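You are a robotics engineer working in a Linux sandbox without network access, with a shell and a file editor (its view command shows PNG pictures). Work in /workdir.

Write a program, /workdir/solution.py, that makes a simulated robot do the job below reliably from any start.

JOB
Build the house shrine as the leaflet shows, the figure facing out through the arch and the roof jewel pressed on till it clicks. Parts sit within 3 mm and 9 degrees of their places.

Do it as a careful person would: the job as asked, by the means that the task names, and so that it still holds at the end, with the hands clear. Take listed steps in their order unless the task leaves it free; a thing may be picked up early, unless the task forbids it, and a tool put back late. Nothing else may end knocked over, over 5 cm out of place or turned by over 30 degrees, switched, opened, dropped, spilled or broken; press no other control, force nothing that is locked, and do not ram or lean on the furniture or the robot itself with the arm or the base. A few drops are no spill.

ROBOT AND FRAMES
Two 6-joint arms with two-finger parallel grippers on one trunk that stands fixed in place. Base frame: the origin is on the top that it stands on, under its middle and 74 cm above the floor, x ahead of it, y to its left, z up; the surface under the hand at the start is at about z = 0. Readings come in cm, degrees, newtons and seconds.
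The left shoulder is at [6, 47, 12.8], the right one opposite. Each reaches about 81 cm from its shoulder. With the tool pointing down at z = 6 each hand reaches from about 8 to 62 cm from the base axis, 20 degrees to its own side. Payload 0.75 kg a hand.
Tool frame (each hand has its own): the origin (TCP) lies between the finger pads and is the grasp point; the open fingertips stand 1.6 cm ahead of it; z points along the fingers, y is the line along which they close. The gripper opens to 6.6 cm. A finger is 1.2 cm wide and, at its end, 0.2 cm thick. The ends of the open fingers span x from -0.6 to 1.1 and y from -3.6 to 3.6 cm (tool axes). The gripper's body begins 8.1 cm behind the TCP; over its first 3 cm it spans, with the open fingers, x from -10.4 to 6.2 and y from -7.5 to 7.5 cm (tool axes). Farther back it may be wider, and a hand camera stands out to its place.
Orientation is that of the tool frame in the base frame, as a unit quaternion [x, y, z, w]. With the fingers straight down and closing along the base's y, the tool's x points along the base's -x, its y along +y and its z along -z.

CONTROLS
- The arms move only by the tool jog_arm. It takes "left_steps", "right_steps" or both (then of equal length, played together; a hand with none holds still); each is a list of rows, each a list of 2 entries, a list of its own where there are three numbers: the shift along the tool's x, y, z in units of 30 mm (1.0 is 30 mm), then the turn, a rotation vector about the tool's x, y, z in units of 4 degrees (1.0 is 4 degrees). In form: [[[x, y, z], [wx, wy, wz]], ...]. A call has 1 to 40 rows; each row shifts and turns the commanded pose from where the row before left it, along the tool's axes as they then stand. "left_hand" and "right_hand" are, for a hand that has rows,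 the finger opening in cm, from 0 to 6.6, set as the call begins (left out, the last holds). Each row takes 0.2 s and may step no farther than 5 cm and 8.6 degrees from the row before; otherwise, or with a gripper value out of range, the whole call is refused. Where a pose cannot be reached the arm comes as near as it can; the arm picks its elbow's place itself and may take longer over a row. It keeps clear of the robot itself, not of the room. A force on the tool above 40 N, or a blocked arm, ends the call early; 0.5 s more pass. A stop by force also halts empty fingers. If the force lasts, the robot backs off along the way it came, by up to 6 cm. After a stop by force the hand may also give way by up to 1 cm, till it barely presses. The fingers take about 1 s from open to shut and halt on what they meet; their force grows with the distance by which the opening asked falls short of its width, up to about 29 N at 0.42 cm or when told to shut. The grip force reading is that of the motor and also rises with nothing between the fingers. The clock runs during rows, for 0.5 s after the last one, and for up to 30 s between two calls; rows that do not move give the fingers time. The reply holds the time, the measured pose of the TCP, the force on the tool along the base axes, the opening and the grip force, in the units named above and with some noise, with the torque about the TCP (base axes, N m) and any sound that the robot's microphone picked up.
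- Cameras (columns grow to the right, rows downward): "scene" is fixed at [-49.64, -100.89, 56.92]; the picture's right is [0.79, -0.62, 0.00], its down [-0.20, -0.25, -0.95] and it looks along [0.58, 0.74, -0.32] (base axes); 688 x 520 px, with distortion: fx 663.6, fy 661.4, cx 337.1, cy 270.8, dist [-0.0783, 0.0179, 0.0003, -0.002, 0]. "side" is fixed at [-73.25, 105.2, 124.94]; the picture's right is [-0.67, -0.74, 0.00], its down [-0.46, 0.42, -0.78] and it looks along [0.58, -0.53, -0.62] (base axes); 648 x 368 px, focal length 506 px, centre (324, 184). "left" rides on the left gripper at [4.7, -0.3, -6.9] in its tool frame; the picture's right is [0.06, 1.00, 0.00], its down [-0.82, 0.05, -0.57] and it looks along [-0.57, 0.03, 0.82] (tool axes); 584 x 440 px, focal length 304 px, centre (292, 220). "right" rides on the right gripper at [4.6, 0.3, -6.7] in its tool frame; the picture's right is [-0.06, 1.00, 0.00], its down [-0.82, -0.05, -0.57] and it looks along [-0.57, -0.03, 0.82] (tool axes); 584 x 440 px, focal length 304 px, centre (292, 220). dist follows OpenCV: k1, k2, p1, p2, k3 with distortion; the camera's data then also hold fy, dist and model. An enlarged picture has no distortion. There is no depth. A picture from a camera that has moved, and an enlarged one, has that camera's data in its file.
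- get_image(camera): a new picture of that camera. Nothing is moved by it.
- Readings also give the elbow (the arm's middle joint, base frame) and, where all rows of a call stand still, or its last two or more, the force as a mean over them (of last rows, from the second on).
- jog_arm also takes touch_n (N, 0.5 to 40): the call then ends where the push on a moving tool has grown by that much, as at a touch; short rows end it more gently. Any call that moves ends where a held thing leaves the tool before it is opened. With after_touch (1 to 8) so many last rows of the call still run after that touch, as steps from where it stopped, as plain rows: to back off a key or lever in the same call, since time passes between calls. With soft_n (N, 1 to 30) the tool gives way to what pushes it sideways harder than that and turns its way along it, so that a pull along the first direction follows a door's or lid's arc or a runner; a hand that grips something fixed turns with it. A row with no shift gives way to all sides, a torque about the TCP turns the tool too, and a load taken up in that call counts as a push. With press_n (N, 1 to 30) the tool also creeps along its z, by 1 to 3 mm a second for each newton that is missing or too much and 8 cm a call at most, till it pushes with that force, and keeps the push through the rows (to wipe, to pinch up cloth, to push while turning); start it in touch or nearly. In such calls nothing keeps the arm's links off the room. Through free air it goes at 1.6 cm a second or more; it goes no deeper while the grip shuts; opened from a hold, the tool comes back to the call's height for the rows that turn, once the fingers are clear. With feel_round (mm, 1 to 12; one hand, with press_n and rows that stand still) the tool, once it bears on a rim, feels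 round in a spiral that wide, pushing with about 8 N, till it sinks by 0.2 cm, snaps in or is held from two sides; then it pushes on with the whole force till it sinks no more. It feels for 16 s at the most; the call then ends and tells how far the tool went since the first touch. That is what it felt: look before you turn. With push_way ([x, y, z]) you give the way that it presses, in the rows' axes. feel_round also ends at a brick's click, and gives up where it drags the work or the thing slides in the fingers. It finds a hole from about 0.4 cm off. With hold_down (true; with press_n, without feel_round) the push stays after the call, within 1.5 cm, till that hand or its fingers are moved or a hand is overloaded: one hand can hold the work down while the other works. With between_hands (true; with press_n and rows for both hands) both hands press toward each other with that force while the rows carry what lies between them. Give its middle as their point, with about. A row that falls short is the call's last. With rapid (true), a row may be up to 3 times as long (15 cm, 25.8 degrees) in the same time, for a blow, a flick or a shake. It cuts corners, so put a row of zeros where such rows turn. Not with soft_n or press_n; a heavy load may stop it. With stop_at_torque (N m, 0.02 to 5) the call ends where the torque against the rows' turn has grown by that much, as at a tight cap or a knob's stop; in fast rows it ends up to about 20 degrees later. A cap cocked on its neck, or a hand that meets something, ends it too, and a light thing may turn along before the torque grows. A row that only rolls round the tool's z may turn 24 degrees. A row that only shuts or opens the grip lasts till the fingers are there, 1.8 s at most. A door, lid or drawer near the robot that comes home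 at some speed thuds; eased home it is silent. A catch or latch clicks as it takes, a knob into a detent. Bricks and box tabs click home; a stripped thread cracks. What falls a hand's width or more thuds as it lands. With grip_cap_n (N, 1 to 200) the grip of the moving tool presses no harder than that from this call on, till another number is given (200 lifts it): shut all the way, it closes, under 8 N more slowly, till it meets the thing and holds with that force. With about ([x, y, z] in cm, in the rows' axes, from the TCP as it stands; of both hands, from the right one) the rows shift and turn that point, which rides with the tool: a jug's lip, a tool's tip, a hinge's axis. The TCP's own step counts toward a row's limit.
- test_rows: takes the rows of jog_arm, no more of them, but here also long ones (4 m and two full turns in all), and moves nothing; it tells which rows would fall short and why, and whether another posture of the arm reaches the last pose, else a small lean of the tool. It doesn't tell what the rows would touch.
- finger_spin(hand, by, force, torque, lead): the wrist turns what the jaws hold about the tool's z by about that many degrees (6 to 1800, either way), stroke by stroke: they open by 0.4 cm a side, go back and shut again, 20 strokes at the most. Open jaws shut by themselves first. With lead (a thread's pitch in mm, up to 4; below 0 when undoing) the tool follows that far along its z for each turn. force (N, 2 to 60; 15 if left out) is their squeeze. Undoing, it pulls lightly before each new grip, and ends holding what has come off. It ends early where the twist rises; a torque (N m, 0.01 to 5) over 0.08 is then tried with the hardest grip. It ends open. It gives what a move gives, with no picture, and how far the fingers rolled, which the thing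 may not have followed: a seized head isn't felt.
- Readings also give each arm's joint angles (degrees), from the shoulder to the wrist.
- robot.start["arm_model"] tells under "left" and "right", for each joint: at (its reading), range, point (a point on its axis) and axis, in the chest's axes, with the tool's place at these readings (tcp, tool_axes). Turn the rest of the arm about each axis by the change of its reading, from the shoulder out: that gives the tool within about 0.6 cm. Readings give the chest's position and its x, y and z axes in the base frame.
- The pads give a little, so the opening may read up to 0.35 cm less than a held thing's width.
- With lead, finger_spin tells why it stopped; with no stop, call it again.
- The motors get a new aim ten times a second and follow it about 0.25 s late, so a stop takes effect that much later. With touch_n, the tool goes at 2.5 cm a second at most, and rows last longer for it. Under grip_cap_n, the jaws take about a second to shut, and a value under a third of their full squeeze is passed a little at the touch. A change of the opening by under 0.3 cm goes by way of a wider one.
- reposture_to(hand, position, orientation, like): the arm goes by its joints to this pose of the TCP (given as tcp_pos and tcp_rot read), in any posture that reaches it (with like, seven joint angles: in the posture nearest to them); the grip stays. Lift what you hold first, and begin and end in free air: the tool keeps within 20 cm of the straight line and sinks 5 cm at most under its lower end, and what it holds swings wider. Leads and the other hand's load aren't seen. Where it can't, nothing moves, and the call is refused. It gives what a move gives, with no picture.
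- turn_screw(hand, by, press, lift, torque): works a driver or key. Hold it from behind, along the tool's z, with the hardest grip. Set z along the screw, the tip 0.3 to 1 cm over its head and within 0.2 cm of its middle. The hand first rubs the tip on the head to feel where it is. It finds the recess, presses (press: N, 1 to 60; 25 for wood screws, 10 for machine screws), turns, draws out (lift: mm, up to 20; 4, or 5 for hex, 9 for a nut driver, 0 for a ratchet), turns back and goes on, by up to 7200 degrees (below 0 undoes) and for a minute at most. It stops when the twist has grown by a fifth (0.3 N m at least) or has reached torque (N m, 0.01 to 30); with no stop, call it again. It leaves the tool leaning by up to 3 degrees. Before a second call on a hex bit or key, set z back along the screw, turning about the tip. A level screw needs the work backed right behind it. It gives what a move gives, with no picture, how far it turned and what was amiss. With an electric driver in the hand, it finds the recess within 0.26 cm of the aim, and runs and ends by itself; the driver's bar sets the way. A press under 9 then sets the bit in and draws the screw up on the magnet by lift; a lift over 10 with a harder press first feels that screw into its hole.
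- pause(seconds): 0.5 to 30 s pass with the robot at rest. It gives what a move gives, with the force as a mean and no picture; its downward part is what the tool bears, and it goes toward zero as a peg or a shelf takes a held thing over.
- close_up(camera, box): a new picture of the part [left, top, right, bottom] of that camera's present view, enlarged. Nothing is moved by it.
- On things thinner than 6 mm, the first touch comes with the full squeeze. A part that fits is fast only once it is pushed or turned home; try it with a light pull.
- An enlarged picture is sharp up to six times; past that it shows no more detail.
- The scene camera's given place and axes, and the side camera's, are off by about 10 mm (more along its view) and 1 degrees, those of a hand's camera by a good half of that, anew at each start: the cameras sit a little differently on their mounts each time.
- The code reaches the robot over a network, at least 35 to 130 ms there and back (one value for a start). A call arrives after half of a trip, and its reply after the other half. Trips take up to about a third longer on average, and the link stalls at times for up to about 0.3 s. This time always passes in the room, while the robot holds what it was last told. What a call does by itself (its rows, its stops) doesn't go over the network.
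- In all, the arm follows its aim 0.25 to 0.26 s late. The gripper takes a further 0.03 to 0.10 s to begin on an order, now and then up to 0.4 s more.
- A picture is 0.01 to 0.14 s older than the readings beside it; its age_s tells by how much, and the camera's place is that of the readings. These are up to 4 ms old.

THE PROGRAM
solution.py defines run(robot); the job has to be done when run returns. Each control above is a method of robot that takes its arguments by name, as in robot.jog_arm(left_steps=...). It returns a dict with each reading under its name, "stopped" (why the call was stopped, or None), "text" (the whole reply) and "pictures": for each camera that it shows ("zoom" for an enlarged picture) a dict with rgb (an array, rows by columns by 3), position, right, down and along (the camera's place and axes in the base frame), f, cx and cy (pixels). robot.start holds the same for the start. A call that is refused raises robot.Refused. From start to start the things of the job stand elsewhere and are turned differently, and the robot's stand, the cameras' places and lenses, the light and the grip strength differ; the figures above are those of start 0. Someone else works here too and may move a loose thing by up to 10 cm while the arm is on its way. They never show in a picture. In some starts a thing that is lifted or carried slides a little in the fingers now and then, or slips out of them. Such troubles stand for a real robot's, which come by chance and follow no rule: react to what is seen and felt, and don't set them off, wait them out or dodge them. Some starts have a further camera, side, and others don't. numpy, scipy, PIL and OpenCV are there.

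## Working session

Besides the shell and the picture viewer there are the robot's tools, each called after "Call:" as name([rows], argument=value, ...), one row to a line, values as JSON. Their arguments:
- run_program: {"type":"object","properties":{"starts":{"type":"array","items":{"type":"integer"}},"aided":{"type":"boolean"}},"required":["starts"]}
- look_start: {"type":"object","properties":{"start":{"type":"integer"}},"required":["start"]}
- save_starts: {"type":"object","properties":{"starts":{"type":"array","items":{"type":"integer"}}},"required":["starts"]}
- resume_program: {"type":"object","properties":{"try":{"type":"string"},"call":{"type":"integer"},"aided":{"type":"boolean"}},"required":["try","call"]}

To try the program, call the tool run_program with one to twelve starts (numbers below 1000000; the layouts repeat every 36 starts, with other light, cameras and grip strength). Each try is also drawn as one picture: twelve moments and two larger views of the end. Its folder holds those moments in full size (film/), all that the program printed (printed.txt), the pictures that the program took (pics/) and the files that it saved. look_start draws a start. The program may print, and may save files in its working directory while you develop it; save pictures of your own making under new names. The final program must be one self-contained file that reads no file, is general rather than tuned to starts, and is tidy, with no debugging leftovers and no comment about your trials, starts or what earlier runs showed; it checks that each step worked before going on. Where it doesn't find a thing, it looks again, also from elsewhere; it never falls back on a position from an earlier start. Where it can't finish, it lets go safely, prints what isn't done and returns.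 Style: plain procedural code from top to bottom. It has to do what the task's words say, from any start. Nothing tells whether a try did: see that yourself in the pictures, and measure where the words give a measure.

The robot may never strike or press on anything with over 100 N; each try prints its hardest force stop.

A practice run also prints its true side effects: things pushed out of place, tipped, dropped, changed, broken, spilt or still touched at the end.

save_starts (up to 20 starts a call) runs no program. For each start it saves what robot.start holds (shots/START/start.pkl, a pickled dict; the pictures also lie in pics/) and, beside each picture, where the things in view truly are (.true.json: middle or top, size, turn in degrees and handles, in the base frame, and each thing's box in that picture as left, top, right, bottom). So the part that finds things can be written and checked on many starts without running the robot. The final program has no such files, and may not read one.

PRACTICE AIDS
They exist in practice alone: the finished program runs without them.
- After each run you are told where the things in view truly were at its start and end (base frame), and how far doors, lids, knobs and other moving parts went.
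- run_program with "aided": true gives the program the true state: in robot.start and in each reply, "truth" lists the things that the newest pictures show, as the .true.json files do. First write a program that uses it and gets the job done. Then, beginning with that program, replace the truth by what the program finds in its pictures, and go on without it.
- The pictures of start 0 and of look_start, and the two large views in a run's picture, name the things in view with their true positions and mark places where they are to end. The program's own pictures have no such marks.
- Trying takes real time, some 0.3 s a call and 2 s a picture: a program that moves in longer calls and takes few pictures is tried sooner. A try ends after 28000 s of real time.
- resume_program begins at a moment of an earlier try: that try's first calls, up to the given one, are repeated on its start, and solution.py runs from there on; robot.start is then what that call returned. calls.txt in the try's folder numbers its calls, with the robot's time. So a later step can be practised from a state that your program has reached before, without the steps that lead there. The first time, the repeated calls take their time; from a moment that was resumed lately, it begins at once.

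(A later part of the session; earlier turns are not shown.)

```bash
cd /workdir; cat src/g_find.py src/h_learn.py
```

```text
# ---------------------------------------------------------------- finding things

CELL = 0.5
GRID_X, GRID_Y, GRID_Z = np.arange(-12, 80, CELL), np.arange(-68, 76, CELL), np.arange(CELL / 2, 15, CELL)
GROUND = np.stack(np.meshgrid(GRID_X, GRID_Y, [0.5], indexing='ij'), -1)[:, :, 0]
LEANING = pose(R=rot('y', 29))
# The turns at which each kind is sought.
TURNS = dict(base=range(0, 180, 10), leaflet=range(-12, 13, 3), rack=range(0, 360, 6), holder=range(0, 180, 6),
             roof=range(0, 90, 10), ceiling=range(0, 90, 10))
# The turns that look much alike from afar, and are told apart from near.
SPINS = dict(base=(0, 180), rack=(0, 180), holder=(0, 180), figure=range(0, 360, 20), lotus=range(0, 90, 12))
SEEN = set()
LARGE = ['leaflet', 'rack', 'holder', 'roof', 'ceiling']
SMALL = ['figure', 'candlestick 1', 'candlestick 2', 'bowl', 'lotus', 'lid', 'jewel']


def known(but=()):
    return [(SHAPES[kind_of(name)], T) for name, T in THINGS.items() if name not in but]


def usable(view, scene=()):
    """Where the picture shows neither the fingers nor the other arm nor the scene's things."""
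    mask = np.ones(view['img'].shape[:2], np.float32)
    for model, T in view['hand'] + list(scene):
        for piece in model:
            points = apply(T, piece['points'])
            if np.max((points - view['T'][:3, 3]) @ view['T'][:3, 2]) > 3:
                hull = cv2.convexHull(np.clip(project(view, points), -2e4, 2e4).astype(np.int32))
                cv2.fillConvexPoly(mask, hull, 0)
                cv2.polylines(mask, [hull], True, 0, 7)
    balls = np.concatenate(arm_balls(other(view['arm']), view['partner'], hand_balls(WIDE)) + (FIXED_BALLS,))
    depth = (balls[:, :3] - view['T'][:3, 3]) @ view['T'][:3, 2]
    for ball, far in zip(balls, depth):
        if far > ball[3] + 3:
            cv2.circle(mask, [int(v) for v in project(view, ball[:3])], int(ball[3] * view['f'] / far) + 2, 0, -1)
    return mask


def volume(views, scene=(), heights=GRID_Z):
    """For each cell over the table the mean of the tints that the views show there, and how well the table is seen."""
    total = np.zeros((len(heights), len(GRID_X), len(GRID_Y), 4), np.float32)
    seen = np.zeros(total.shape[:3], np.float32)
    for view in views:
        mask, R = usable(view, scene), view['T'][:3, :3]
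        image = tints(view, 1.0) * mask[..., None]
        lens = np.array([[view['f'], 0, view['c'][0] - 0.5], [0, view['f'], view['c'][1] - 0.5], [0, 0, 1]]) @ R.T
        depth = np.float32((GROUND - view['T'][:3, 3]) @ R[:, 2])
        for k, z in enumerate(heights):
            warp = lens @ np.c_[(0, CELL, 0), (CELL, 0, 0), (GRID_X[0], GRID_Y[0], z) - view['T'][:3, 3]]
            far = depth + np.float32((z - 0.5) * R[2, 2])
            weight = (far > 5) * (45 / np.maximum(far, 45)) ** 3
            how = dict(dsize=depth.shape[::-1], flags=cv2.INTER_LINEAR | cv2.WARP_INVERSE_MAP)
            total[k] += cv2.warpPerspective(image, warp, **how) * weight[..., None]
            seen[k] += cv2.warpPerspective(mask, warp, **how) * weight
    return np.moveaxis(total / (seen[..., None] + 0.3), 3, 0).copy(), seen[0]


def whole(name, but=()):
    """The model of a thing together with all that stands in it."""
    return SHAPES[kind_of(name)] + joined((SHAPES[kind_of(part)], T) for part, T in STORED.get(name, {}).items() if part not in but)


def probes(name):
    """Points on a thing's surface and points beside it, each with a tint and a weight."""
    if name == 'leaflet':
        inner = apply(LEANING, list(product([0], range(-20, 21, 4), (0.5, 1.5))) + list(product([0], (-20.3, 20.3), range(1, 12))))
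        outer = np.r_[list(product((-1, -2), range(-20, 21, 4), [0])), apply(LEANING, list(product([0], (-22.3, 22.3), range(1, 12))))]
        return np.r_[inner, outer], np.full(88, 3), np.repeat((1, -1), 44) / 44
    model, found = whole(name), []
    corners = np.concatenate([piece['points'] for piece in model])
    centre, size = (corners.min(0) + corners.max(0)) / 2, norm(np.ptp(corners, axis=0))
    pixels = np.random.default_rng(0).uniform(-0.5, 0.5, (500, 2)) * size
    for azimuth in range(20, 360, 45):
        back = rot('z', azimuth) @ rot('y', -40)
        view = dict(T=pose(centre + back[:, 0] * 200, back @ rot('y', -90)), f=200.0, c=np.zeros(2))
        depth, owner, stuff, normal = cast(view, pixels, [(model, np.eye(4))])
        points = view['T'][:3, 3] + rays(view, pixels) * depth[:, None]
        found.append(np.c_[points, normal, KINDS[stuff]][owner == 0])
    found = np.concatenate(found)
    points, tint, weights = [], [], []
    for t in range(3):
        alike = found[(found[:, 6] == t) & (found[:, 2] < GRID_Z[-1])]
        sides = alike[np.abs(alike[:, 5]) < 0.9]
        for part, depth, sign in ((alike, -0.2, 1), (sides, 1.1, -0.8)):
            part = part[::1 + len(part) // 70]
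            points.append(part[:, :3] + depth * (part[:, 3:6] if sign > 0 else unit(part[:, 3:6] * (1, 1, 0))))
            tint += [t] * len(part)
            weights += [sign * np.sqrt(len(alike) / len(found)) / max(len(part), 1)] * len(part)
    return np.concatenate(points), tint, weights


def peaks(cells, name, allowed=True):
    """The likeliest upright place of a thing in a volume, with its score."""
    points, tint, weights = probes(name)
    pad = 48
    cells = np.pad(cells, ((0, 0), (0, 0), (pad, pad), (pad, pad)))
    best, best_yaw = np.full(GROUND.shape[:2], -1, np.float32), np.zeros(GROUND.shape[:2])
    for yaw in TURNS.get(name, [0]):
        at = np.round(points @ rot('z', yaw).T / CELL + (pad, pad, -0.5)).astype(int)
        score = np.zeros_like(best)
        for (i, j, k), t, weight in zip(np.clip(at, 0, (2 * pad, 2 * pad, len(GRID_Z) - 1)), tint, weights):
            score += np.float32(weight) * cells[t, k, i:i + len(GRID_X), j:j + len(GRID_Y)]
        best_yaw[score > best] = yaw
        best = np.maximum(best, score)
    i, j = np.unravel_index(np.where(allowed, best, -1).argmax(), best.shape)
    return float(best[i, j]), flat(GRID_X[i], GRID_Y[j], 0, best_yaw[i, j])


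def free_ground(but=()):
    """The cells of the table within reach that nothing known stands on."""
    cells, space = GROUND.reshape(-1, 3), obstacles('left', but, partner=False)
    near = np.min([np.linalg.norm(cells - SHOULDER[h], axis=1) for h in SIDE], axis=0)
    free = (box_distance(cells, space) > 1) & (near < 70) & (near > 16) & (np.hypot(cells[:, 0], cells[:, 1]) > 8)
    if 'leaflet' in THINGS:
        local = apply(inv(THINGS['leaflet']), cells)
        free &= ((local[:, 0] < 0) | (np.abs(local[:, 1]) > 21)) & (cells[:, 0] < ROOM['wall'])
    return (free & (cells[:, 0] > 2) & (np.abs(cells[:, 1]) < 56)).reshape(GROUND.shape[:2])


def put(name, T):
    """Note where a thing is, with all that stands in it."""
    THINGS[name] = T
    for part, inside in STORED.get(name, {}).items():
        THINGS[part] = T @ inside


def forget(name):
    for part in [name] + list(STORED.get(name, {})):
        THINGS.pop(part, None)


def bounds(name, T, margin=0.0):
    """The corners of a box round a thing and all that stands in it."""
    points = np.concatenate([block_corners(kind_of(name))] + [
        apply(inside, block_corners(kind_of(part))) for part, inside in STORED.get(name, {}).items()])
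    low, high = points.min(0) - (margin, margin, 0), np.minimum(points.max(0), 25 if name != 'leaflet' else (25, 25, 12)) + margin
    return apply(T, list(product(*zip(low, high))))


def watch(points, zoom=True, **wishes):
    """A picture of the points by whichever free hand gets a view of them, or None."""
    hands = sorted((h for h in SIDE if not ARM[h]['held']), key=lambda h: norm(np.mean(points, axis=0) - SHOULDER[h]))
    for h, make_way in product(hands, (False, True)):
        if make_way and not ARM[other(h)]['held']:
            park(other(h))
        if face(h, points, **wishes):
            return look(h, points if zoom else None)
    return None


def cover(views, times, interest):
    """Add views till the table has been seen so many times wherever it is of interest."""
    interest = interest * free_ground()
    for _ in range(8):
        need = interest * np.clip(1 - volume(views, known(), [1.0])[1] / times, 0, 1)
        need = need * cv2.GaussianBlur(need, (0, 0), 5 / CELL)
        if need.max() < 0.2:
            break
        target = GROUND[np.unravel_index(need.argmax(), need.shape)]
        near = np.linalg.norm(GROUND - target, axis=2) < 12
        points = GROUND[near & (need > 0.2 * need.max())]
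        eyes = [v['T'][:3, 3] for v in views[-3:]]
        view = watch(points[::1 + len(points) // 30], False, far=(30, 44), rise=(45, 85), unlike=eyes)
        views += [view] if view else []
        interest = np.where(near, interest * 0.8, interest)


def examine(name, T):
    """Look from near at what may be the thing. Gives the pictures, and its pose if it is."""
    kind, views, points = kind_of(name), [], bounds(name, T, 1.0)
    size = norm(np.ptp(points, axis=0))
    for rise in ((50, 75), (30, 55), (30, 70))[:3 if kind == 'figure' else 2]:
        view = watch(points, far=(18 + 0.5 * size, 30 + 0.6 * size), rise=rise, unlike=[v['T'][:3, 3] for v in views])
        views += [view] if view else []
    if not views:
        return views, None
    doubt = spread((0.6, 0.6, 0.1), (0.3, 0.3, 3))
    found = recognise(views, whole(name), T, doubt, SPINS.get(kind, [0]), known())
    print('  examined', name, np.round(found['T'][:3, 3], 2), round(yaw_of(found['T']), 1), len(views), 'share %.2f suits %.2f' % (found['share'], found['suits']))
    return views, found['T'] if found['share'] > 0.55 and (found['suits'] > 0.3 or kind == 'leaflet') else None


def seek(names, views, near=None):
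    """Find things on the table, round a place if one is given; their likeliest places are examined from near."""
    interest = np.ones(GROUND.shape[:2]) if near is None else np.exp(-(np.linalg.norm(GROUND - near, axis=2) / 20) ** 4)
    refused = []
    for attempt in range(6):
        missing = [name for name in names if name not in THINGS]
        if not missing:
            break
        ROOM['floor'] = min(max(bounds(name, np.eye(4))[:, 2].max() for name in missing + [n for n in SMALL if n not in SEEN]), 25)
        cover(views, 2 + attempt, interest if attempt < 3 else np.ones_like(interest))
        cells, _ = volume(views, known())
        for name in missing:
            allowed = free_ground() & (interest > 0.3 * (attempt < 3))
            for kind, place in refused:
                allowed &= (kind != kind_of(name)) | (np.linalg.norm(GROUND - place, axis=2) > 2)
            score, T = peaks(cells, name, allowed)
            print(name, 'peak %.2f' % score, T[:2, 3], LINK['reply']['time_s'], len(views))
            if score > 0.12:
                closer, found = examine(name, T @ LEANING if name == 'leaflet' else T)
                views += closer
                if found is None:
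                    refused.append((kind_of(name), T[:3, 3]))
                else:
                    put(name, found)
                    SEEN.add(name)
                    if name == 'leaflet':
                        ROOM['wall'] = found[0, 3] + 17
    ROOM['floor'] = 2.0
    missing = [name for name in names if name not in THINGS]
    if missing:
        raise Trouble('not found: ' + ', '.join(missing))


# ---------------------------------------------------------------- calibrating the arms on the base

def fit_mount(h, view):
    """Find how the camera sits on the gripper from where it sees the fingers."""
    arm = ARM[h]
    model = [solid(apply(inv(arm['mount']), piece['points']), 'black', False) for piece in fingers(arm['gap'], False)]
    views = [dict(v, T=np.eye(4), img=v['img'][:int(0.6 * len(v['img']))], layers={}, hand=[]) for v in view]
    found = body(model, np.eye(4), spread((0.4, 0.4, 0.8), 0.5))
    search(views, found)
    fit(views, [found])
    if found['share'] > 0.5:
        arm['mount'] = arm['mount'] @ inv(found['T'])


def refreshed(view):
    """The view as the present calibration places it."""
    h = view['arm']
    tool = forward(h, view['read'] + ARM[h]['offset'])
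    return dict(view, T=tool @ ARM[h]['mount'], hand=[(view['hand'][0][0], tool)], white=ARM[h]['white'])


def calibrate(views, mounts):
    """Adjust joint offsets, mounts and the base's place till all sightings of the base agree."""
    sigma = np.r_[np.tile(np.r_[1.5, 1.5, 1.5, 4, 4, 4, [0.08] * 3, [0.005] * 3, [0.12] * 3], 2), 50, 50, 5]
    for _ in range(6):
        x = np.concatenate([np.r_[ARM[h]['offset'], between(mounts[h], ARM[h]['mount']), SHOULDER[h] - NOMINAL[h]] for h in SIDE] + [np.zeros(3)])
        H, g = np.diag(sigma ** -2.0), -x / sigma ** 2
        for view in views:
            if 'sighting' in view:
                h = view['arm']
                tool, axes, points = chain(h, view['read'] + ARM[h]['offset'])
                eye = tool @ ARM[h]['mount']
                seen, R = eye @ view['sighting'], tool[:3, :3]
                J, first = np.zeros((6, 33)), 15 * (h == 'right')
                J[:, first:first + 6] = np.radians(np.vstack([np.cross(axes, seen[:3, 3] - points).T, axes.T]))
                J[:3, first + 6:first + 15] = np.c_[R, np.cross(R.T, seen[:3, 3] - eye[:3, 3]).T, np.eye(3)]
                J[3:, first + 9:first + 12] = R
                J[[0, 1, 5], [30, 31, 32]] = -1
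                miss, W = between(seen, THINGS['base']), np.linalg.inv(spread((0.06, 0.06, 0.08), (0.25, 0.25, 0.12)))
                W = W / (1 + np.sqrt(miss @ W @ miss) / 5)
                H, g = H + J.T @ W @ J, g + J.T @ W @ miss
        step = np.linalg.solve(H, g)
        for h, part in zip(SIDE, (step[:15], step[15:30])):
            ARM[h]['offset'] = ARM[h]['offset'] + part[:6]
            ARM[h]['command'] = ARM[h]['command'] + part[:6]
            ARM[h]['mount'] = nudge(ARM[h]['mount'], part[6:12])
            SHOULDER[h] += part[12:]
        THINGS['base'] = nudge(THINGS['base'], np.r_[step[30:32], 0, 0, 0, step[32]])
    take_in(LINK['reply'])


def sight_base(view, guesses, doubt):
    """Note in the view where it shows the base, as seen from the camera."""
    found = max((locate([view], SHAPES['base'], guess, doubt) for guess in guesses), key=lambda b: b['share'])
    T = found['T']
    shown = np.mean(np.all(np.abs(project(view, apply(T, block_corners('base'))) / view['img'].shape[1::-1] - 0.5) < 0.5, axis=1))
    if found['share'] > 0.72 and shown > 0.7:
        view['sighting'] = inv(view['T']) @ T
        return T
    return None


def first_sight(view):
    """Search a single view for the base."""
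    _, T = peaks(volume([view])[0], 'base')
    return sight_base(view, [T @ flat(0, 0, 0, yaw) for yaw in (0, 180)], spread(1.3, 4.0))


def around(x, y, z=0.0, size=8.0):
    return np.array([(x + i * size, y + j * size, z) for i, j in CORNERS])


def learn_arms():
    """Find the base, and calibrate both arms and cameras on it. Gives the views taken."""
    views, mounts = [], {h: ARM[h]['mount'] for h in SIDE}
    park('right')
    for h in SIDE:
        own, eyes = [], []
        for attempt in range(14):
            sighted = sum('sighting' in v for v in own)
            if sighted == 7:
                break
            points = apply(THINGS['base'], block_corners('base')) if 'base' in THINGS else around(28, 2, 0, 12)
            face(h, points, far=(30, 44), rise=(32, 80), unlike=eyes, skip=['base'])
            own.append(look(h))
            eyes.append(own[-1]['T'][:3, 3])
            ARM[h]['white'] = np.median([whiteness(v['img']) for v in own], axis=0).astype(np.float32)
            if attempt == 1:
                fit_mount(h, own)
                mounts[h] = ARM[h]['mount']
            own[-1] = refreshed(own[-1])
            T = sight_base(own[-1], [THINGS['base']], spread(1.3, 2.5)) if sighted > 1 else first_sight(own[-1])
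            if T is not None:
                THINGS.setdefault('base', flat(T[0, 3], T[1, 3], 0, yaw_of(T)))
                calibrate(views + own, mounts)
        if sum('sighting' in v for v in own) < 4:
            raise Trouble('the %s camera does not find the base' % h)
        views += own
        park(h)
    return [refreshed(v) for v in views]
```

```bash
cd /workdir; cat src/i_grip.py src/j_handle.py
```

```text
# ---------------------------------------------------------------- choosing grips and places

RECESS = 0.7
# Where each part belongs on the base, in the leaflet's order.
SEATS = {
    'halo': flat(0, 5.7, DECK - 1), 'lotus': flat(0, PEG, DECK), 'figure': flat(0, PEG, DECK + 1.7),
    **{'post %d' % (n + 1): flat(4.5 * i, 3 + 4.5 * j, DECK - 1) for n, (i, j) in enumerate(CORNERS)},
    'plain': flat(0, 7.5, DECK), 'lattice 1': flat(-4.5, 3, DECK, 90), 'lattice 2': flat(4.5, 3, DECK, 90), 'arch': flat(0, -1.5, DECK),
    'bowl': flat(0, -6.9, DECK - RECESS), 'candlestick 1': flat(-5, -6.9, DECK - RECESS), 'candlestick 2': flat(5, -6.9, DECK - RECESS),
    'lid': flat(0, -6.9, DECK - RECESS + 2.18), 'ceiling': flat(0, 3, DECK + 12), 'roof': flat(0, 3, DECK + 13), 'jewel': flat(0, 3, DECK + 18.12)}
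ROUND, QUARTERS, HALVES = range(0, 360, 15), range(0, 360, 90), (0, 180)
TILTS = np.array([0, 12, 24, 36, -18])
Grip = namedtuple('Grip', 'tip width opening yaws turns depth')
# Height of the fingertips on the part, its width there, the opening beforehand, the directions of the grip,
# the turns of the part that make no difference, and how deep the part goes into its seat.
GRIPS = dict(
    base=Grip(2.45, 0.94, 2.8, QUARTERS, [0], 0.0), halo=Grip(8.2, 0.5, 2.2, [0], HALVES, 1.0),
    lotus=Grip(0.5, 4.35, 6.2, range(0, 90, 15), QUARTERS, 0.9), figure=Grip(3.7, 2.9, 5.2, ROUND, [0], 0.9),
    post=Grip(11.0, 1.8, 3.6, [0], QUARTERS, 1.0), plain=Grip(10.0, 0.5, 1.9, [0], HALVES, 12.0),
    lattice=Grip(8.6, 0.5, 2.2, [0], HALVES, 12.0), arch=Grip(10.4, 0.5, 2.2, [0], HALVES, 12.0),
    bowl=Grip(1.5, 4.0, 6.0, [0], ROUND, RECESS), candlestick=Grip(4.7, 0.98, 3.0, [0], ROUND, RECESS),
    lid=Grip(1.75, 1.24, 3.2, [0], ROUND, 0.62), ceiling=Grip(1.15, 3.0, 5.0, [0], QUARTERS, 1.0),
    roof=Grip(3.9, 3.36, 5.4, [0], QUARTERS, 1.4), jewel=Grip(0.7, 2.25, 4.2, [0], ROUND, 0.9))
PINCH = np.array([0.27, 0.0, 1.6])
LIFT = 4.5
SHIFT_COST = 2.5


def holds(kind):
    """The tool's poses in the frame of a part: one row for each grip, one column for each equivalent turn."""
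    grip, rows = GRIPS[kind], []
    for yaw, tilt in product(grip.yaws, TILTS):
        R = aim(yaw, tilt)
        T = pose((0, PEG * (kind == 'base'), grip.tip + 0.5 * abs(R[2, 0]) + 0.4 * abs(R[2, 2])) - R @ (PINCH - (0, 0, 0.4)), R)
        rows.append([flat(0, 0, 0, turn) @ T for turn in grip.turns])
    return np.array(rows)


HOLDS = {kind: holds(kind) for kind in GRIPS}


def strain(h, tools, rise):
    """How awkward tool poses and the way up from them are for an arm; infinite where it cannot take them."""
    low, high = inverse(h, tools), inverse(h, raised(tools, rise))
    cost = ((np.maximum(62 - high[..., 2], 0) / 24) ** 2 + (np.maximum(35 - low[..., 4], 0) / 15) ** 2 + (low[..., 3] / 90) ** 2
            + (np.maximum(np.abs(low[..., 5]) - 150, 0) / 20) ** 2 + np.maximum(np.abs(low - high).max(-1) / rise - 4, 0) / 3)
    return np.where((np.minimum(slack(low), slack(high)) > 1) & (np.abs(low[..., 3]) < 110), cost, np.inf)


def crowding(tools, rise, gap, space, least=0.15):
    """How little room the hand has at tool poses and on the way up from them; infinite where it has none."""
    balls, room = hand_balls(gap), np.inf
    for height in np.linspace(0, rise, 2 + int(rise / 3)):
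        points = np.moveaxis(raised(tools, height)[..., :3, :] @ np.c_[balls[:, :3], np.ones(len(balls))].T, -1, -2)
        free = box_distance(points.reshape(-1, 3), space).reshape(points.shape[:-1])
        free = np.minimum(free, np.where(balls[:, 3] > 1, points[..., 2] - 0.5, 9)) - balls[:, 3]
        room = np.minimum(room, np.min(free - 0.6 * (balls[:, 3] > 1), axis=-1))
    return np.where(room > least, 0.5 / np.clip(room, 0.15, 2.0), np.inf)


def seat_rise(name):
    return GRIPS[kind_of(name)].depth + 3.0


def room_costs(name, T, rise, things):
    """The cost of each grip and turn for the tilt that it needs and for the room that it has among the things."""
    kind = kind_of(name)
    near = {n: P for n, P in things.items() if n != name and (n == 'leaflet' or norm(P[:2, 3] - T[:2, 3]) < 32)}
    tilts = np.tile(TILTS, len(GRIPS[kind].yaws))[:, None]
    return crowding(T @ HOLDS[kind], rise, GRIPS[kind].opening, obstacles('left', things=near, partner=False)) + (tilts / 70) ** 2


def costs(name, T, rise, things):
    """The cost of having a part in hand at a pose, for each arm, grip and turn."""
    return np.array([strain(h, T @ HOLDS[kind_of(name)], rise) for h in SIDE]) + room_costs(name, T, rise, things)


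def fits_arm(h, name, tool, rise, things, least=0.15):
    """Whether the whole arm has room at a tool pose and above it."""
    hand, space = hand_balls(GRIPS[kind_of(name)].opening), obstacles(h, [name], things, partner=False)
    return all(clearance(h, inverse(h, raised(tool, z)), hand, space)[0] > least for z in (0, rise))


def choose_grip(name, target, rise, things):
    """The cost, the arm and the hold that best suit both picking a part up and putting it at the target."""
    hold, hands = HOLDS[kind_of(name)], list(SIDE)
    pick, place = costs(name, things[name], LIFT, things), costs(name, target, rise, things)
    for _ in range(60):
        total = pick + place.min(2, keepdims=True)
        arm, grip, first = np.unravel_index(total.argmin(), total.shape)
        last = place[arm, grip].argmin()
        if np.isinf(total.min()):
            break
        if not fits_arm(hands[arm], name, target @ hold[grip, last], rise, things):
            place[arm, grip, last] = np.inf
        elif not fits_arm(hands[arm], name, things[name] @ hold[grip, first], LIFT, things):
            pick[arm, grip, first] = np.inf
        else:
            return total.min(), hands[arm], hold[grip, first]
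    return np.inf, None, None


def foreseen(site, name):
    """The things as they will stand when it is a part's turn."""
    earlier = list(SEATS)[:list(SEATS).index(name)]
    return {**THINGS, 'base': site, **{part: site @ SEATS[part] for part in earlier}}


def covered(poses, name):
    """Points spread over the ground that a thing covers at each of some poses."""
    a, b = BLOCKS[kind_of(name)][0][:2]
    points = np.array(list(product(np.linspace(-a, a, 2 + int(a)), np.linspace(-b, b, 2 + int(b)), [0.5], [1])))
    return (poses[..., :3, :] @ points.T).swapaxes(-1, -2)


def gaps(points, names):
    """How far each of an array of points stays from the named things."""
    space = obstacles('left', things={n: THINGS[n] for n in names}, partner=False)
    return box_distance(points.reshape(-1, 3), space).reshape(points.shape[:-1])


def way(A, B):
    """Poses on the straight way from one to another."""
    step = between(A, B)
    return np.array([nudge(A, step * share) for share in np.linspace(0, 1, 2 + int(norm(step[:3]) / 2 + norm(step[3:]) * 6))])


def resting_place(name, site):
    """A free place on the table, off the base's way to its site, where a part can be put down and taken to its seat from."""
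    kind, here, seat, later = kind_of(name), THINGS[name], site @ SEATS[name], foreseen(site, name)
    spots = GROUND[::6, ::6][free_ground([name])[::6, ::6]]
    swept = covered(way(THINGS['base'], site), 'base').reshape(-1, 3)
    room = np.minimum(gaps(spots, set(THINGS) - {name}), cdist(spots, swept).min(1) - 1) - BLOCKS[kind][0][0]
    keep = (room > 2.5) & (spots[:, 0] > 12) & (np.abs(spots[:, 1]) < 40)
    turns = range(0, 360 // len(GRIPS[kind].turns), 45)
    places = np.array([flat(x, y, 0, yaw) for x, y, _ in spots[keep] for yaw in turns])
    there = np.array([strain(h, places[:, None, None] @ HOLDS[kind], LIFT) for h in SIDE]).min(3)
    total = 8 / np.minimum(np.repeat(room[keep], len(turns)), 8) + np.linalg.norm(places[:, :2, 3] - here[:2, 3], axis=1) / 50
    for T, rise, things in ((here, LIFT, THINGS), (seat, seat_rise(name), later)):
        total = total + (there + costs(name, T, rise, things).min(2)[:, None]).min((0, 2))
    for T in places[np.argsort(total)[:12]]:
        if choose_grip(name, T, LIFT, THINGS)[1] and choose_grip(name, seat, seat_rise(name), {**later, name: T})[1]:
            return T
    raise Trouble('no place to put the %s down' % name)


def site_cost(site, blockers):
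    """The cost of building at a site, and all small parts that have to be put elsewhere first."""
    total, blockers = 0.0, list(blockers)
    for name, seat in SEATS.items():
        things = {n: T for n, T in foreseen(site, name).items() if n == name or n not in blockers or T is not THINGS[n]}
        cost = np.inf if name in blockers else choose_grip(name, site @ seat, seat_rise(name), things)[0]
        if name in SMALL and cost > 3.5:
            aside = choose_grip(name, site @ seat, seat_rise(name), {**things, name: raised(site @ seat, 0.5)})[0]
            if name in blockers or aside + SHIFT_COST < cost:
                cost, blockers = aside + SHIFT_COST, blockers + [name] * (name not in blockers)
        total += min(cost, 40)
    return total, blockers


def building_site():
    """The place for the base from which the arms best reach all seats, and the small parts that are in the way there."""
    here, fixed = THINGS['base'], set(THINGS) - set(SMALL) - {'base'}
    sites = np.array([here] + [flat(x, y, 0, yaw_of(here) + turn) for x, y, turn in product(range(16, 42, 2), range(-13, 11, 2), range(-24, 25, 12))])
    points = covered(sites, 'base')
    room = np.minimum(gaps(points, fixed), np.linalg.norm(points, axis=2) - 7).min(1)
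    sites, room = (a[(room > 1.2) | (np.arange(len(room)) == 0)] for a in (sites, room))
    effort = 6 / np.clip(room, 1, 6) + [norm(between(here, T) * (1, 1, 1, 12, 12, 12)) / 12 + 1.5 * (n > 0) for n, T in enumerate(sites)]
    total = effort.copy()
    for name, seat in SEATS.items():
        things = foreseen(np.eye(4), name)
        built = {n: T for n, T in things.items() if T is not THINGS[n]}
        pick = costs(name, THINGS[name], LIFT, {n: T for n, T in things.items() if n not in built}).min(2)
        if name in SMALL:
            pick = np.minimum(pick, min(pick.min(), 9) + SHIFT_COST)
        place = np.array([strain(h, (sites @ seat)[:, None, None] @ HOLDS[kind_of(name)], seat_rise(name)) for h in SIDE])
        place = place + room_costs(name, seat, seat_rise(name), built)
        total += np.minimum((place.min(3) + pick[:, None]).min((0, 2)), 40)
    options, checked = [], []
    for n in np.argsort(total)[:200]:
        swept = covered(way(here, sites[n]), 'base')
        if n == 0 or gaps(swept, fixed).min() > min(1.0, room[0] - 0.3):
            blockers = [name for name in SMALL if n and gaps(swept, [name]).min() < 1.2]
            options.append((total[n] + SHIFT_COST * len(blockers), n, blockers))
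    for _, n, blockers in sorted(options):
        if len(checked) > 5 and min(checked)[0] < 45 or len(checked) > 20:
            break
        if all(norm(between(sites[n], sites[m]) * (1, 1, 1, 12, 12, 12)) > 3 for _, m, _ in checked):
            if n == 0 or choose_grip('base', sites[n], LIFT, {k: T for k, T in THINGS.items() if k not in blockers})[1]:
                cost, blockers = site_cost(sites[n], blockers)
                checked.append((cost + effort[n], n, blockers))
    _, n, blockers = min(checked, default=(0, 0, []))
    return sites[n], blockers


# ---------------------------------------------------------------- fine moves, picking up and putting down

SWING = np.array([0.8, 0.0, 1.2, 0.8, 1.0, 0.8])
DRAG = np.array([0.18, 0.4, 0.5, 0.2, 0.35, 0.25])


def correction(h, goal, point):
    """The joint step that brings a point of the tool to where the goal pose has it, sparing the stiff shoulder; and the miss."""
    tool, axes, points = chain(h, ARM[h]['q'])
    miss = np.r_[apply(goal, point) - apply(tool, point), np.degrees(between(tool, goal)[3:])]
    weights = np.array([50, 50, 15, 0.7, 0.7, 2.0])
    J = np.vstack([np.radians(np.cross(axes, apply(tool, point) - points).T), axes.T]) * weights[:, None]
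    return np.linalg.solve(J.T @ J + np.diag([0.1, 30, 0.1, 0.3, 0.1, 0.1]), J.T @ (miss * weights)), miss


def play(h, commands, rest=2):
    stopped = send(h, commands, rest)
    if stopped:
        raise Trouble('the %s arm was stopped: %s' % (h, stopped))


def settle(h, goal, point, tolerance, bias=None):
    """Come down on a tool pose again and again, each joint's slack taken up the same way, till a point of the tool
    is within tolerance. Gives the bias of the commands that does it."""
    low, high = inverse(h, goal), inverse(h, raised(goal, 2.5))
    back = np.where(high >= low, 1, -1)
    preload, bias = back * np.maximum(SWING - np.abs(high - low), 0), -back * DRAG if bias is None else bias
    for attempt in range(14):
        stroke = [(1.0, 0.8), (2.5, 1), (1.5, 0.6), (0.6, 0), (0, 0)][int(ARM[h]['tool'][2, 3] > goal[2, 3] + 1.2):]
        play(h, [inverse(h, raised(goal, up)) + preload * out + bias for up, out in stroke])
        step, miss = correction(h, goal, point)
        if norm(miss[:2]) < tolerance * max(1, attempt / 5) and abs(miss[2]) < 0.2 + tolerance / 2:
            break
        bias = bias + step * max(1 - 0.25 * attempt, 0.5)
    return bias


def lower(h, goal, bias, start, end, step=0.1):
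    """Go straight down from one height over a tool pose to another. Tells how far over the pose the tool has stopped."""
    heights = np.linspace(start, end, 1 + int(np.ceil(abs(start - end) / step)))[1:]
    play(h, [inverse(h, raised(goal, z)) + bias for z in heights])
    return ARM[h]['tool'][2, 3] - goal[2, 3]


def bear_down(h, goal, bias, start, end, enough=0.2, step=0.1):
    """Lower the tool, and follow up for as long as it lags but still sinks. Tells how far over the pose it has stopped."""
    left, aim_at = lower(h, goal, bias, start, end, step), end
    for _ in range(4):
        if left - end < enough:
            break
        more = min(left - end, 0.3)
        left, before, aim_at = lower(h, goal, bias, aim_at, aim_at - more), left, aim_at - more
        if before - left < 0.06:
            break
    return left


def lift_hand(h, height, pace=0.4):
    """Go straight up, as far as the arm reaches."""
    path = straight(h, ARM[h]['tool'], raised(ARM[h]['tool'], height))
    path = [q for q in path if q[2] > LOWEST[2] - 6]
    if path:
        follow(h, [path], 1, pace)


def owner_of(name):
    return next((owner for owner, parts in STORED.items() if name in parts), name)


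def beside(T, but=()):
    """The models and poses of the known things round a place."""
    return known([name for name, P in THINGS.items() if name in but or norm(P[:2, 3] - T[:2, 3]) > 24])


def sight(h, name):
    """Look at a thing from the hand that hovers over it, and note its exact place. Tells whether it is there."""
    owner = owner_of(name)
    family, T = [owner] + list(STORED.get(owner, {})), THINGS[owner]
    view = look(h, bounds(owner, T, 1.5))
    found = locate([view], whole(owner), T, spread((0.4, 0.4, 0.08), (0.3, 0.3, 1.0 if owner in STORED else 2.5)), beside(T, family))
    there = found['share'] > 0.5 and found['suits'] > 0.2
    if there:
        put(owner, found['T'])
    return there


def find_again(name):
    """Search for a thing that is not where it was."""
    owner = owner_of(name)
    place = THINGS[owner][:3, 3]
    forget(owner)
    seek([owner], [], place)


def grasp(name, target, rise):
    """Close a hand on a thing, with a grip that also suits its target. Gives the hand."""
    grip = GRIPS[kind_of(name)]
    for attempt in range(4):
        _, h, hold = choose_grip(name, target, rise, THINGS)
        if h is None:
            raise Trouble('no grip on the %s is within reach' % name)
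        park(other(h))
        set_gap(h, grip.opening, 3)
        go(h, inverse(h, raised(THINGS[name] @ hold, LIFT)), 3)
        if sight(h, name):
            goal = THINGS[name] @ hold
            bias = settle(h, raised(goal, 1.6), PINCH, 0.1)
            if bear_down(h, goal, bias, 1.6, 0, 0.12, 0.2) < 0.4:
                off = apply(inv(ARM[h]['tool']) @ goal, PINCH) - PINCH
                set_gap(h, 0, 5)
                if abs(ARM[h]['gap'] - grip.width + 0.1) < 0.25 + 0.08 * grip.width:
                    ARM[h]['held'] = (name, pose(off * (1, 0, 1)) @ inv(hold))
                    STORED.get(owner_of(name), {}).pop(name, None)
                    del THINGS[name]
                    return h
                set_gap(h, grip.opening, 5)
            lift_hand(h, LIFT)
        find_again(name)
    raise Trouble('the %s could not be grasped' % name)


def held_pose(h):
    return ARM[h]['tool'] @ ARM[h]['held'][1]


def carry(h, target, rise, shift):
    """Take the held part to its target plus a shift, at the handiest of its equivalent turns. Gives the target at that turn."""
    name, inside = ARM[h]['held']
    grip = GRIPS[kind_of(name)]
    targets = np.array([target @ flat(0, 0, 0, turn) for turn in grip.turns])
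    tools = targets @ inv(inside)
    cost = strain(h, tools, rise) + crowding(tools, rise, grip.opening, obstacles(h, partner=False), -0.15)
    for n in np.argsort(cost)[:np.isfinite(cost).sum()]:
        if fits_arm(h, name, tools[n], rise, THINGS, -0.15):
            go(h, inverse(h, moved(tools[n], shift)))
            return targets[n]
    raise Trouble('the place of the %s is out of reach' % name)


def release(h):
    """Take the strain off the held part, let go of it and draw the hand up."""
    arm = ARM[h]
    name, THINGS[arm['held'][0]] = arm['held'][0], held_pose(h)
    send(h, [arm['q'] + np.clip(arm['command'] - arm['q'], -BAND, BAND)], 1)
    arm['held'] = None
    set_gap(h, GRIPS[kind_of(name)].opening, 5)
    lift_hand(h, LIFT)


def put_down(h, place):
    """Stand the held part on the table."""
    name, inside = ARM[h]['held']
    place = carry(h, place, LIFT, (0, 0, 2.5))
    goal = place @ inv(inside)
    bias = settle(h, raised(goal, 0.8), inside[:3, 3], 0.3)
    bear_down(h, goal, bias, 0.8, -0.2)
    release(h)
    THINGS[name] = flat(*THINGS[name][:2, 3], 0, yaw_of(place))
    if not sight(h, name):
        find_again(name)


def shift_aside(name, site):
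    place = resting_place(name, site)
    h = grasp(name, place, LIFT)
    lift_hand(h, LIFT)
    put_down(h, place)


def slide_base(site):
    """Draw the base over the table by its peg."""
    h = grasp('base', site, LIFT)
    inside = ARM[h]['held'][1]
    start = held_pose(h)
    follow(h, [inverse(h, way(start, flat(*site[:2, 3], start[2, 3], yaw_of(site)))[1:] @ inv(inside))], 2, 0.25)
    release(h)
    found = examine('base', flat(*THINGS.pop('base')[:2, 3], 0, yaw_of(site)))[1]
    if found is None:
        seek(['base'], [], site[:3, 3])
    else:
        put('base', found)


def prepare_site():
    """Bring the base to where both arms can build on it."""
    for attempt in range(3):
        site, blockers = building_site()
        for name in blockers:
            shift_aside(name, site)
        if norm(between(THINGS['base'], site)) < 0.01:
            break
        slide_base(site)
        if norm(between(THINGS['base'], site) * (1, 1, 1, 0, 0, 12)) < 1.5:
            break
    put('base', level(THINGS['base']))
```

```bash
cd /workdir; cat src/k_build.py src/l_main.py exp/log.py; cat build.sh
```

```text
# ---------------------------------------------------------------- seating the parts

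POSTS = ['post 1', 'post 2', 'post 3', 'post 4']
PANELS = {'plain': POSTS[:2], 'lattice 1': POSTS[::2], 'lattice 2': POSTS[1::2], 'arch': POSTS[2:]}
# The parts that each part stands on or in; the others stand on the base itself.
SUPPORTS = dict(PANELS, figure=['lotus'], lid=['bowl'], ceiling=POSTS, roof=['ceiling'], jewel=['roof'])
GAP = 0.4  # how far over its seat's mouth a part is lined up


def nearest_turn(name, T, like):
    """The equivalent of a part's pose that is turned most like another."""
    turns = GRIPS[kind_of(name)].turns
    off = yaw_of(like) - yaw_of(T)
    return T @ flat(0, 0, 0, off if turns == ROUND else off - wrap(off, 360 / len(turns)))


def seat_of(name):
    """Where a part has to go, given how its supports stand."""
    seat, supports = SEATS[name], SUPPORTS.get(name, [])
    if not supports:
        return THINGS['base'] @ seat
    meant, found = [], []
    for support in supports:
        point = seat[:3, 3] + (0, 0, GRIPS[kind_of(name)].depth)
        if len(supports) > 1:
            point[:2] = SEATS[support][:2, 3] + 0.16 * (name in PANELS) * (seat - SEATS[support])[:2, 3]
        meant.append(point)
        found.append(apply(STORED['base'][support] @ inv(SEATS[support]), point))
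    meant, found = np.array(meant), np.array(found)
    a, b = ((p - p.mean(0)) @ (1, 1j, 0) for p in (meant, found))
    turn = np.degrees(np.angle(np.vdot(a, b))) if len(supports) > 1 else yaw_of(STORED['base'][supports[0]]) * (0.5 if name == 'figure' else 1)
    return THINGS['base'] @ moved(seat, np.mean(found - meant, axis=0)) @ flat(0, 0, 0, turn)


def key_points(name, T):
    """The points of a part at a pose, and of its seat, that a camera should see."""
    kind = kind_of(name)
    a, b, _, _, _ = BLOCKS[kind][0]
    ring = np.array([(i * a, j * b, 0) for i, j in CORNERS]) * (0.7 if BLOCKS[kind][0][4] else 1.05)
    top = min(BLOCKS[kind][-1][3], GRIPS[kind].tip)
    mouth = raised(THINGS['base'] @ SEATS[name], GRIPS[kind].depth + 0.1)
    return np.r_[apply(T, ring + (0, 0, 0.5)), apply(T, ring + (0, 0, top)), apply(mouth, ring)]


def observe(h, name, T, moves):
    """Pictures of a part at the shrine: from the hand at it, and from the other hand, which first takes up so many new places."""
    arm, g, points = ARM[h], other(h), key_points(name, T)
    size = norm(np.ptp(points, axis=0))
    frame = np.r_[points + (2.5, 2.5, 1.5), points - (2.5, 2.5, 2.5), points + (2.5, -2.5, 0), points - (2.5, -2.5, 0)]
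    views, eyes = [look(h, frame)], [camera(g)['T'][:3, 3]] * (moves == 1)
    if moves < 2:
        views.append(look(g, frame))
    hand, depth = hand_balls(GRIPS[kind_of(name)].opening, arm['held']), T[2, 3] - (THINGS['base'] @ SEATS[name])[2, 3]
    spare = np.concatenate([np.concatenate(arm_balls(h, inverse(h, raised(arm['tool'], z)), hand)) for z in (-depth, -depth / 2, 3)])
    for _ in range(moves):
        if face(g, points, far=(14 + 0.5 * size, 22 + 0.7 * size), rise=(12, 48), skip=[name], unlike=eyes, spare=spare):
            views.append(look(g, frame))
            eyes.append(views[-1]['T'][:3, 3])
    return views


def gauge(h, name, views, guess, doubt, yaws=(0,)):
    """Measure a part at the shrine together with its supports. Gives its body, or None where the shrine is not as it was."""
    base, kind, supports = THINGS['base'], kind_of(name), SUPPORTS.get(name, [])
    parts = {part: T for part, T in STORED['base'].items() if part != name}
    others = beside(base, ['base', name] + list(parts)) + [(fingers(ARM[h]['gap']), ARM[h]['tool'])]
    pivot, shrine = key_points(name, guess)[-4:].mean(0), whole('base', [name])
    for view in views:
        found = locate([view], shrine, base, spread(0.3, 0.5, lever=pivot - base[:3, 3]), others + [(SHAPES[kind], guess)])
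        view['anchored'] = found['share'] > 0.5
        if view['anchored']:
            move_view(view, base @ inv(found['T']))
    views = [view for view in views if view['anchored'] or view['arm'] == h]
    if len(views) < 2:
        return None
    part = recognise(views, SHAPES[kind], guess, doubt, yaws, others + [(shrine, base)])
    part['guess'] = part['T']
    bodies = [part, body(whole('base', [name] + supports), base, spread(0.005, 0.02))]
    bodies += [body(SHAPES[kind_of(s)], base @ parts[s], spread(0.05, (0.3, 0.3, 2.0))) for s in supports]
    part['error'] = np.sqrt(np.diag(fit(views, bodies, others, pivot))[:6])
    if part['share'] > 0.45:
        for support, b in zip(supports, bodies[2:]):
            STORED['base'][support] = nearest_turn(support, inv(bodies[1]['T']) @ b['T'], SEATS[support])
        put('base', base)
    return part


def measure_held(h, moves, yaws=(0,)):
    """Find how the held part lies in the hand, as the shrine's place counts it."""
    name = ARM[h]['held'][0]
    for attempt in range(3):
        T = held_pose(h)
        doubt = spread(0.25 + 0.15 * attempt, 2.0 + 2 * attempt, lever=apply(ARM[h]['tool'], PINCH) - T[:3, 3])
        part = gauge(h, name, observe(h, name, T, 2 if attempt else moves), T, doubt, yaws)
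        if part and part['share'] > 0.45:
            ARM[h]['held'] = (name, inv(ARM[h]['tool']) @ part['T'])
            return
    raise Trouble('the %s is not seen at the shrine' % name)


def goal_of(h):
    """The tool's pose when the held part sits in its seat."""
    name, inside = ARM[h]['held']
    return nearest_turn(name, seat_of(name), held_pose(h)) @ inv(inside)


def misfit(name, T):
    """How far a part's pose is off its seat: sideways, upward (cm) and turned (degrees)."""
    seat = seat_of(name)
    off = between(seat, nearest_turn(name, T, seat))
    return norm(off[:2]), off[2], np.degrees(norm(off[3:]))


def insert(h, bias):
    """Lower the lined-up part into its seat. Tells whether it went all the way."""
    goal, depth = goal_of(h), GRIPS[kind_of(ARM[h]['held'][0])].depth
    at = depth - 1 if depth > 2 else 0
    left = bear_down(h, goal, bias, depth + GAP, at - 0.1)
    while at > 0 and left < at + 0.5:
        path = [inverse(h, raised(goal, z)) for z in np.linspace(at, at - 2.2, 8)[1:]]
        play(h, led(h, path))
        at = round(at - 2.2, 1)
        left = bear_down(h, goal, ARM[h]['command'] - path[-1], at, at - 0.1, 0.45 if at else 0.2)
    return left < 0.3


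def seat_part(name):
    """Fetch a part and put it in its place on the shrine."""
    kind, seat = kind_of(name), seat_of(name)
    depth = GRIPS[kind].depth
    if name in SMALL and choose_grip(name, seat, seat_rise(name), THINGS)[0] > 7:
        shift_aside(name, THINGS['base'])
    h = grasp(name, seat, seat_rise(name))
    lift_hand(h, LIFT)
    away = unit((seat - THINGS['base'] @ SEATS['halo'])[:3, 3] * (1, 1, 0)) * (kind in ('lotus', 'figure', 'post'))
    carry(h, seat, seat_rise(name), away + (0, 0, depth + 2.2))
    measure_held(h, 2, dict(lotus=(-30, -15, 0, 15, 30), figure=(-20, 0, 20)).get(kind, [0]))
    bias = None
    for attempt in range(10):
        tolerance = 0.035 if name in PANELS else 0.05
        for check in range(3):
            bias = settle(h, raised(goal_of(h), depth + GAP), ARM[h]['held'][1][:3, 3], tolerance, bias)
            measure_held(h, int(attempt > 0 and check == 0))
            side, _, turn = misfit(name, held_pose(h))
            if side < 2 * tolerance and turn < 2.5:
                break
        if insert(h, bias):
            measure_held(h, 0)
            side, up, turn = misfit(name, held_pose(h))
            if side < 0.25 and up < 0.25 and turn < 6:
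                break
        lift_hand(h, goal_of(h)[2, 3] + depth + 1.5 - ARM[h]['tool'][2, 3])
    else:
        raise Trouble('the %s does not go into its seat' % name)
    release(h)
    part = gauge(h, name, observe(h, name, seat_of(name), 0), nearest_turn(name, seat_of(name), THINGS[name]), spread(0.15, 2.0))
    if part is None or part['share'] < 0.45:
        raise Trouble('the %s is not seen in its seat' % name)
    STORED['base'][name] = nearest_turn(name, inv(THINGS['base']) @ part['T'], SEATS[name])
    put('base', THINGS['base'])
    park(other(h))


def run(robot):
    connect(robot)
    views = learn_arms()
    seek(LARGE, views)
    seek(SMALL, views)
    prepare_site()
    for name in SEATS:
        seat_part(name)
    for h in SIDE:
        park(h)


# ---- development logging (not part of the final program)
import os, pickle, time, traceback, zlib
np.set_printoptions(precision=2, suppress=True, linewidth=200)
DEV = dict(calls=0, n=0, out=None)
DEG = np.array([1, 1, 1, 57.296, 57.296, 57.296])
_print = print


def print(*a):
    if DEV['out'] is None:
        DEV['out'] = open('trace.txt', 'a')
    _print('%6.1f #%d' % (LINK['reply']['time_s'], DEV['calls']), *a, file=DEV['out'], flush=True)
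    if 'MOCK' in globals():
        _print('%6.1f' % LINK['reply']['time_s'], *a, flush=True)


class Counted:
    def __init__(s, robot):
        s.r, s.start, s.Refused = robot, robot.start, robot.Refused

    def __getattr__(s, k):
        def f(**a):
            r = getattr(s.r, k)(**a)
            DEV['calls'] += 1
            extra = [l for l in r['text'].split('\n') if not l.startswith(('left_', 'right_', 'chest', 'time_s'))]
            if k == 'jog_arm' and (r['stopped'] or any('sound' in l or 'hear' in l or 'click' in l or 'thud' in l for l in extra)):
                print('   !!', r['stopped'], extra)
            return r
        return f


def slim(v):
    return {k: (cv2.imencode('.jpg', x, [1, 93, cv2.IMWRITE_JPEG_SAMPLING_FACTOR, cv2.IMWRITE_JPEG_SAMPLING_FACTOR_444])[1] if k == 'img' else x)
            for k, x in v.items() if k not in ('layers', 'hand')}


def state():
    return dict(ARM=ARM, SHOULDER=SHOULDER, THINGS=THINGS, STORED=STORED, ROOM=ROOM, SEEN=SEEN, calls=DEV['calls'])


def checkpoint(tag):
    pickle.dump(state(), open('state_%s.pkl' % tag.replace(' ', ''), 'wb'))
    if 'MOCK' in globals():
        pickle.dump(MOCK.__dict__, open('mock_%s.pkl' % tag.replace(' ', ''), 'wb'))
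    print('CHECKPOINT', tag, 'cpu %.0f' % time.process_time())


def load_state(path):
    S = pickle.load(open(path, 'rb'))
    for h in SIDE:
        ARM[h].update(S['ARM'][h])
        SHOULDER[h][:] = S['SHOULDER'][h]
    for k in ('THINGS', 'STORED', 'ROOM', 'SEEN'):
        globals()[k].clear()
        globals()[k].update(S[k])
    DEV['calls'] = S['calls']


def record(kind, **data):
    DEV['n'] += 1
    os.makedirs('rec', exist_ok=True)
    pickle.dump(dict(data, kind=kind), open('rec/%03d_%s_%s.pkl' % (DEV['n'], kind, data.get('name', '').replace(' ', '')), 'wb'))
    return DEV['n']


def wrapped(name):
    def put_in(f):
        inner = globals()[name]
        globals()[name] = lambda *a, **k: f(inner, *a, **k)
    return put_in


@wrapped('gauge')
def _(inner, h, name, views, guess, doubt, yaws=(0,)):
    before, vs = pickle.dumps(state()), [slim(v) for v in views]
    part = inner(h, name, views, guess, doubt, yaws)
    n = record('gauge', name=name, h=h, views=vs, guess=guess, doubt=doubt, yaws=yaws, state=before, T=part and part['T'])
    if part:
        seat = seat_of(name)
        off = between(inv(THINGS['base']) @ seat, inv(THINGS['base']) @ nearest_turn(name, part['T'], seat)) * DEG
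        print('  gauge', n, name, ''.join('+' if v.get('anchored') else '-' for v in views), 'share %.2f suits %.2f' % (part['share'], part['suits']),
              'moved', between(guess, part['T']) * DEG, 'off', off, 'sd', part['error'][:3] * 10)
    else:
        print('  gauge', n, name, 'FAILED', [v.get('anchored') for v in views])
    return part


@wrapped('sight')
def _(inner, h, name):
    owner = owner_of(name)
    T, before, seen = THINGS[owner], pickle.dumps(state()), {}
    old = globals()['locate']

    def spy(views, *a):
        seen.update(view=slim(views[0]), found=old(views, *a))
        return seen['found']
    globals()['locate'] = spy
    there = inner(h, name)
    globals()['locate'] = old
    n = record('sight', name=name, h=h, views=[seen['view']], state=before, T=seen['found']['T'])
    print('  sight', n, name, h, there, 'share %.2f suits %.2f' % (seen['found']['share'], seen['found']['suits']), between(T, seen['found']['T']) * DEG)
    return there


@wrapped('settle')
def _(inner, h, goal, point, tolerance, bias=None):
    calls = DEV['calls']
    bias = inner(h, goal, point, tolerance, bias)
    print('  settle', DEV['calls'] - calls, correction(h, goal, point)[1], 'bias', bias, 'q', np.round(ARM[h]['q']))
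    return bias


@wrapped('lower')
def _(inner, h, goal, bias, start, end, step=0.1):
    left = inner(h, goal, bias, start, end, step)
    point = ARM[h]['held'][1][:3, 3] if ARM[h]['held'] else PINCH
    print('  lower %.2f -> %.2f: %.2f' % (start, end, left), correction(h, goal, point)[1][[0, 1, 3, 4, 5]], LINK['reply'][h + '_ft_force'])
    return left


@wrapped('grasp')
def _(inner, name, target, rise):
    h = inner(name, target, rise)
    print('  grasped', name, h, 'gap', ARM[h]['gap'], LINK['reply'][h + '_gripper_force'], 'tilt %.0f' % (180 - lean_of(ARM[h]['tool'])))
    return h


@wrapped('building_site')
def _(inner):
    site, blockers = inner()
    print('site', THINGS['base'][:2, 3], round(yaw_of(THINGS['base'])), '->', site[:2, 3], round(yaw_of(site)), blockers)
    return site, blockers


def whole_job(robot, resume=None, first=None, last=None):
    robot = Counted(robot)
    connect(robot)
    try:
        if resume:
            load_state(resume)
            take_in(robot.start)
        else:
            views = learn_arms()
            seek(LARGE, views)
            seek(SMALL, views)
            del views
            checkpoint('survey')
        if not first:
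            prepare_site()
            checkpoint('site')
        for name in list(SEATS)[list(SEATS).index(first) if first else 0:]:
            print('=====', name)
            seat_part(name)
            checkpoint(name)
            if name == last:
                break
        for h in SIDE:
            park(h)
    except Exception:
        print(traceback.format_exc())
        _print(traceback.format_exc()[-300:])
    _print('built', len(STORED['base']), LINK['reply']['time_s'], 'cpu %.0f' % time.process_time())


def run(robot):
    tag = os.environ.get('FROM')
    if tag:
        MOCK.__dict__.update(pickle.load(open('mock_%s.pkl' % tag.replace(' ', ''), 'rb')))
        MOCK.cpu = 0
        MOCK.start.update(MOCK.reply())
        order = ['survey', 'site'] + list(SEATS)
        whole_job(robot, 'state_%s.pkl' % tag.replace(' ', ''), None if tag == 'survey' else order[order.index(tag) + 1], os.environ.get('TO'))
    else:
        whole_job(robot)
#!/bin/bash
cd /workdir; cat src/*.py $@ > solution.py; python -m py_compile solution.py && wc -l solution.py
```

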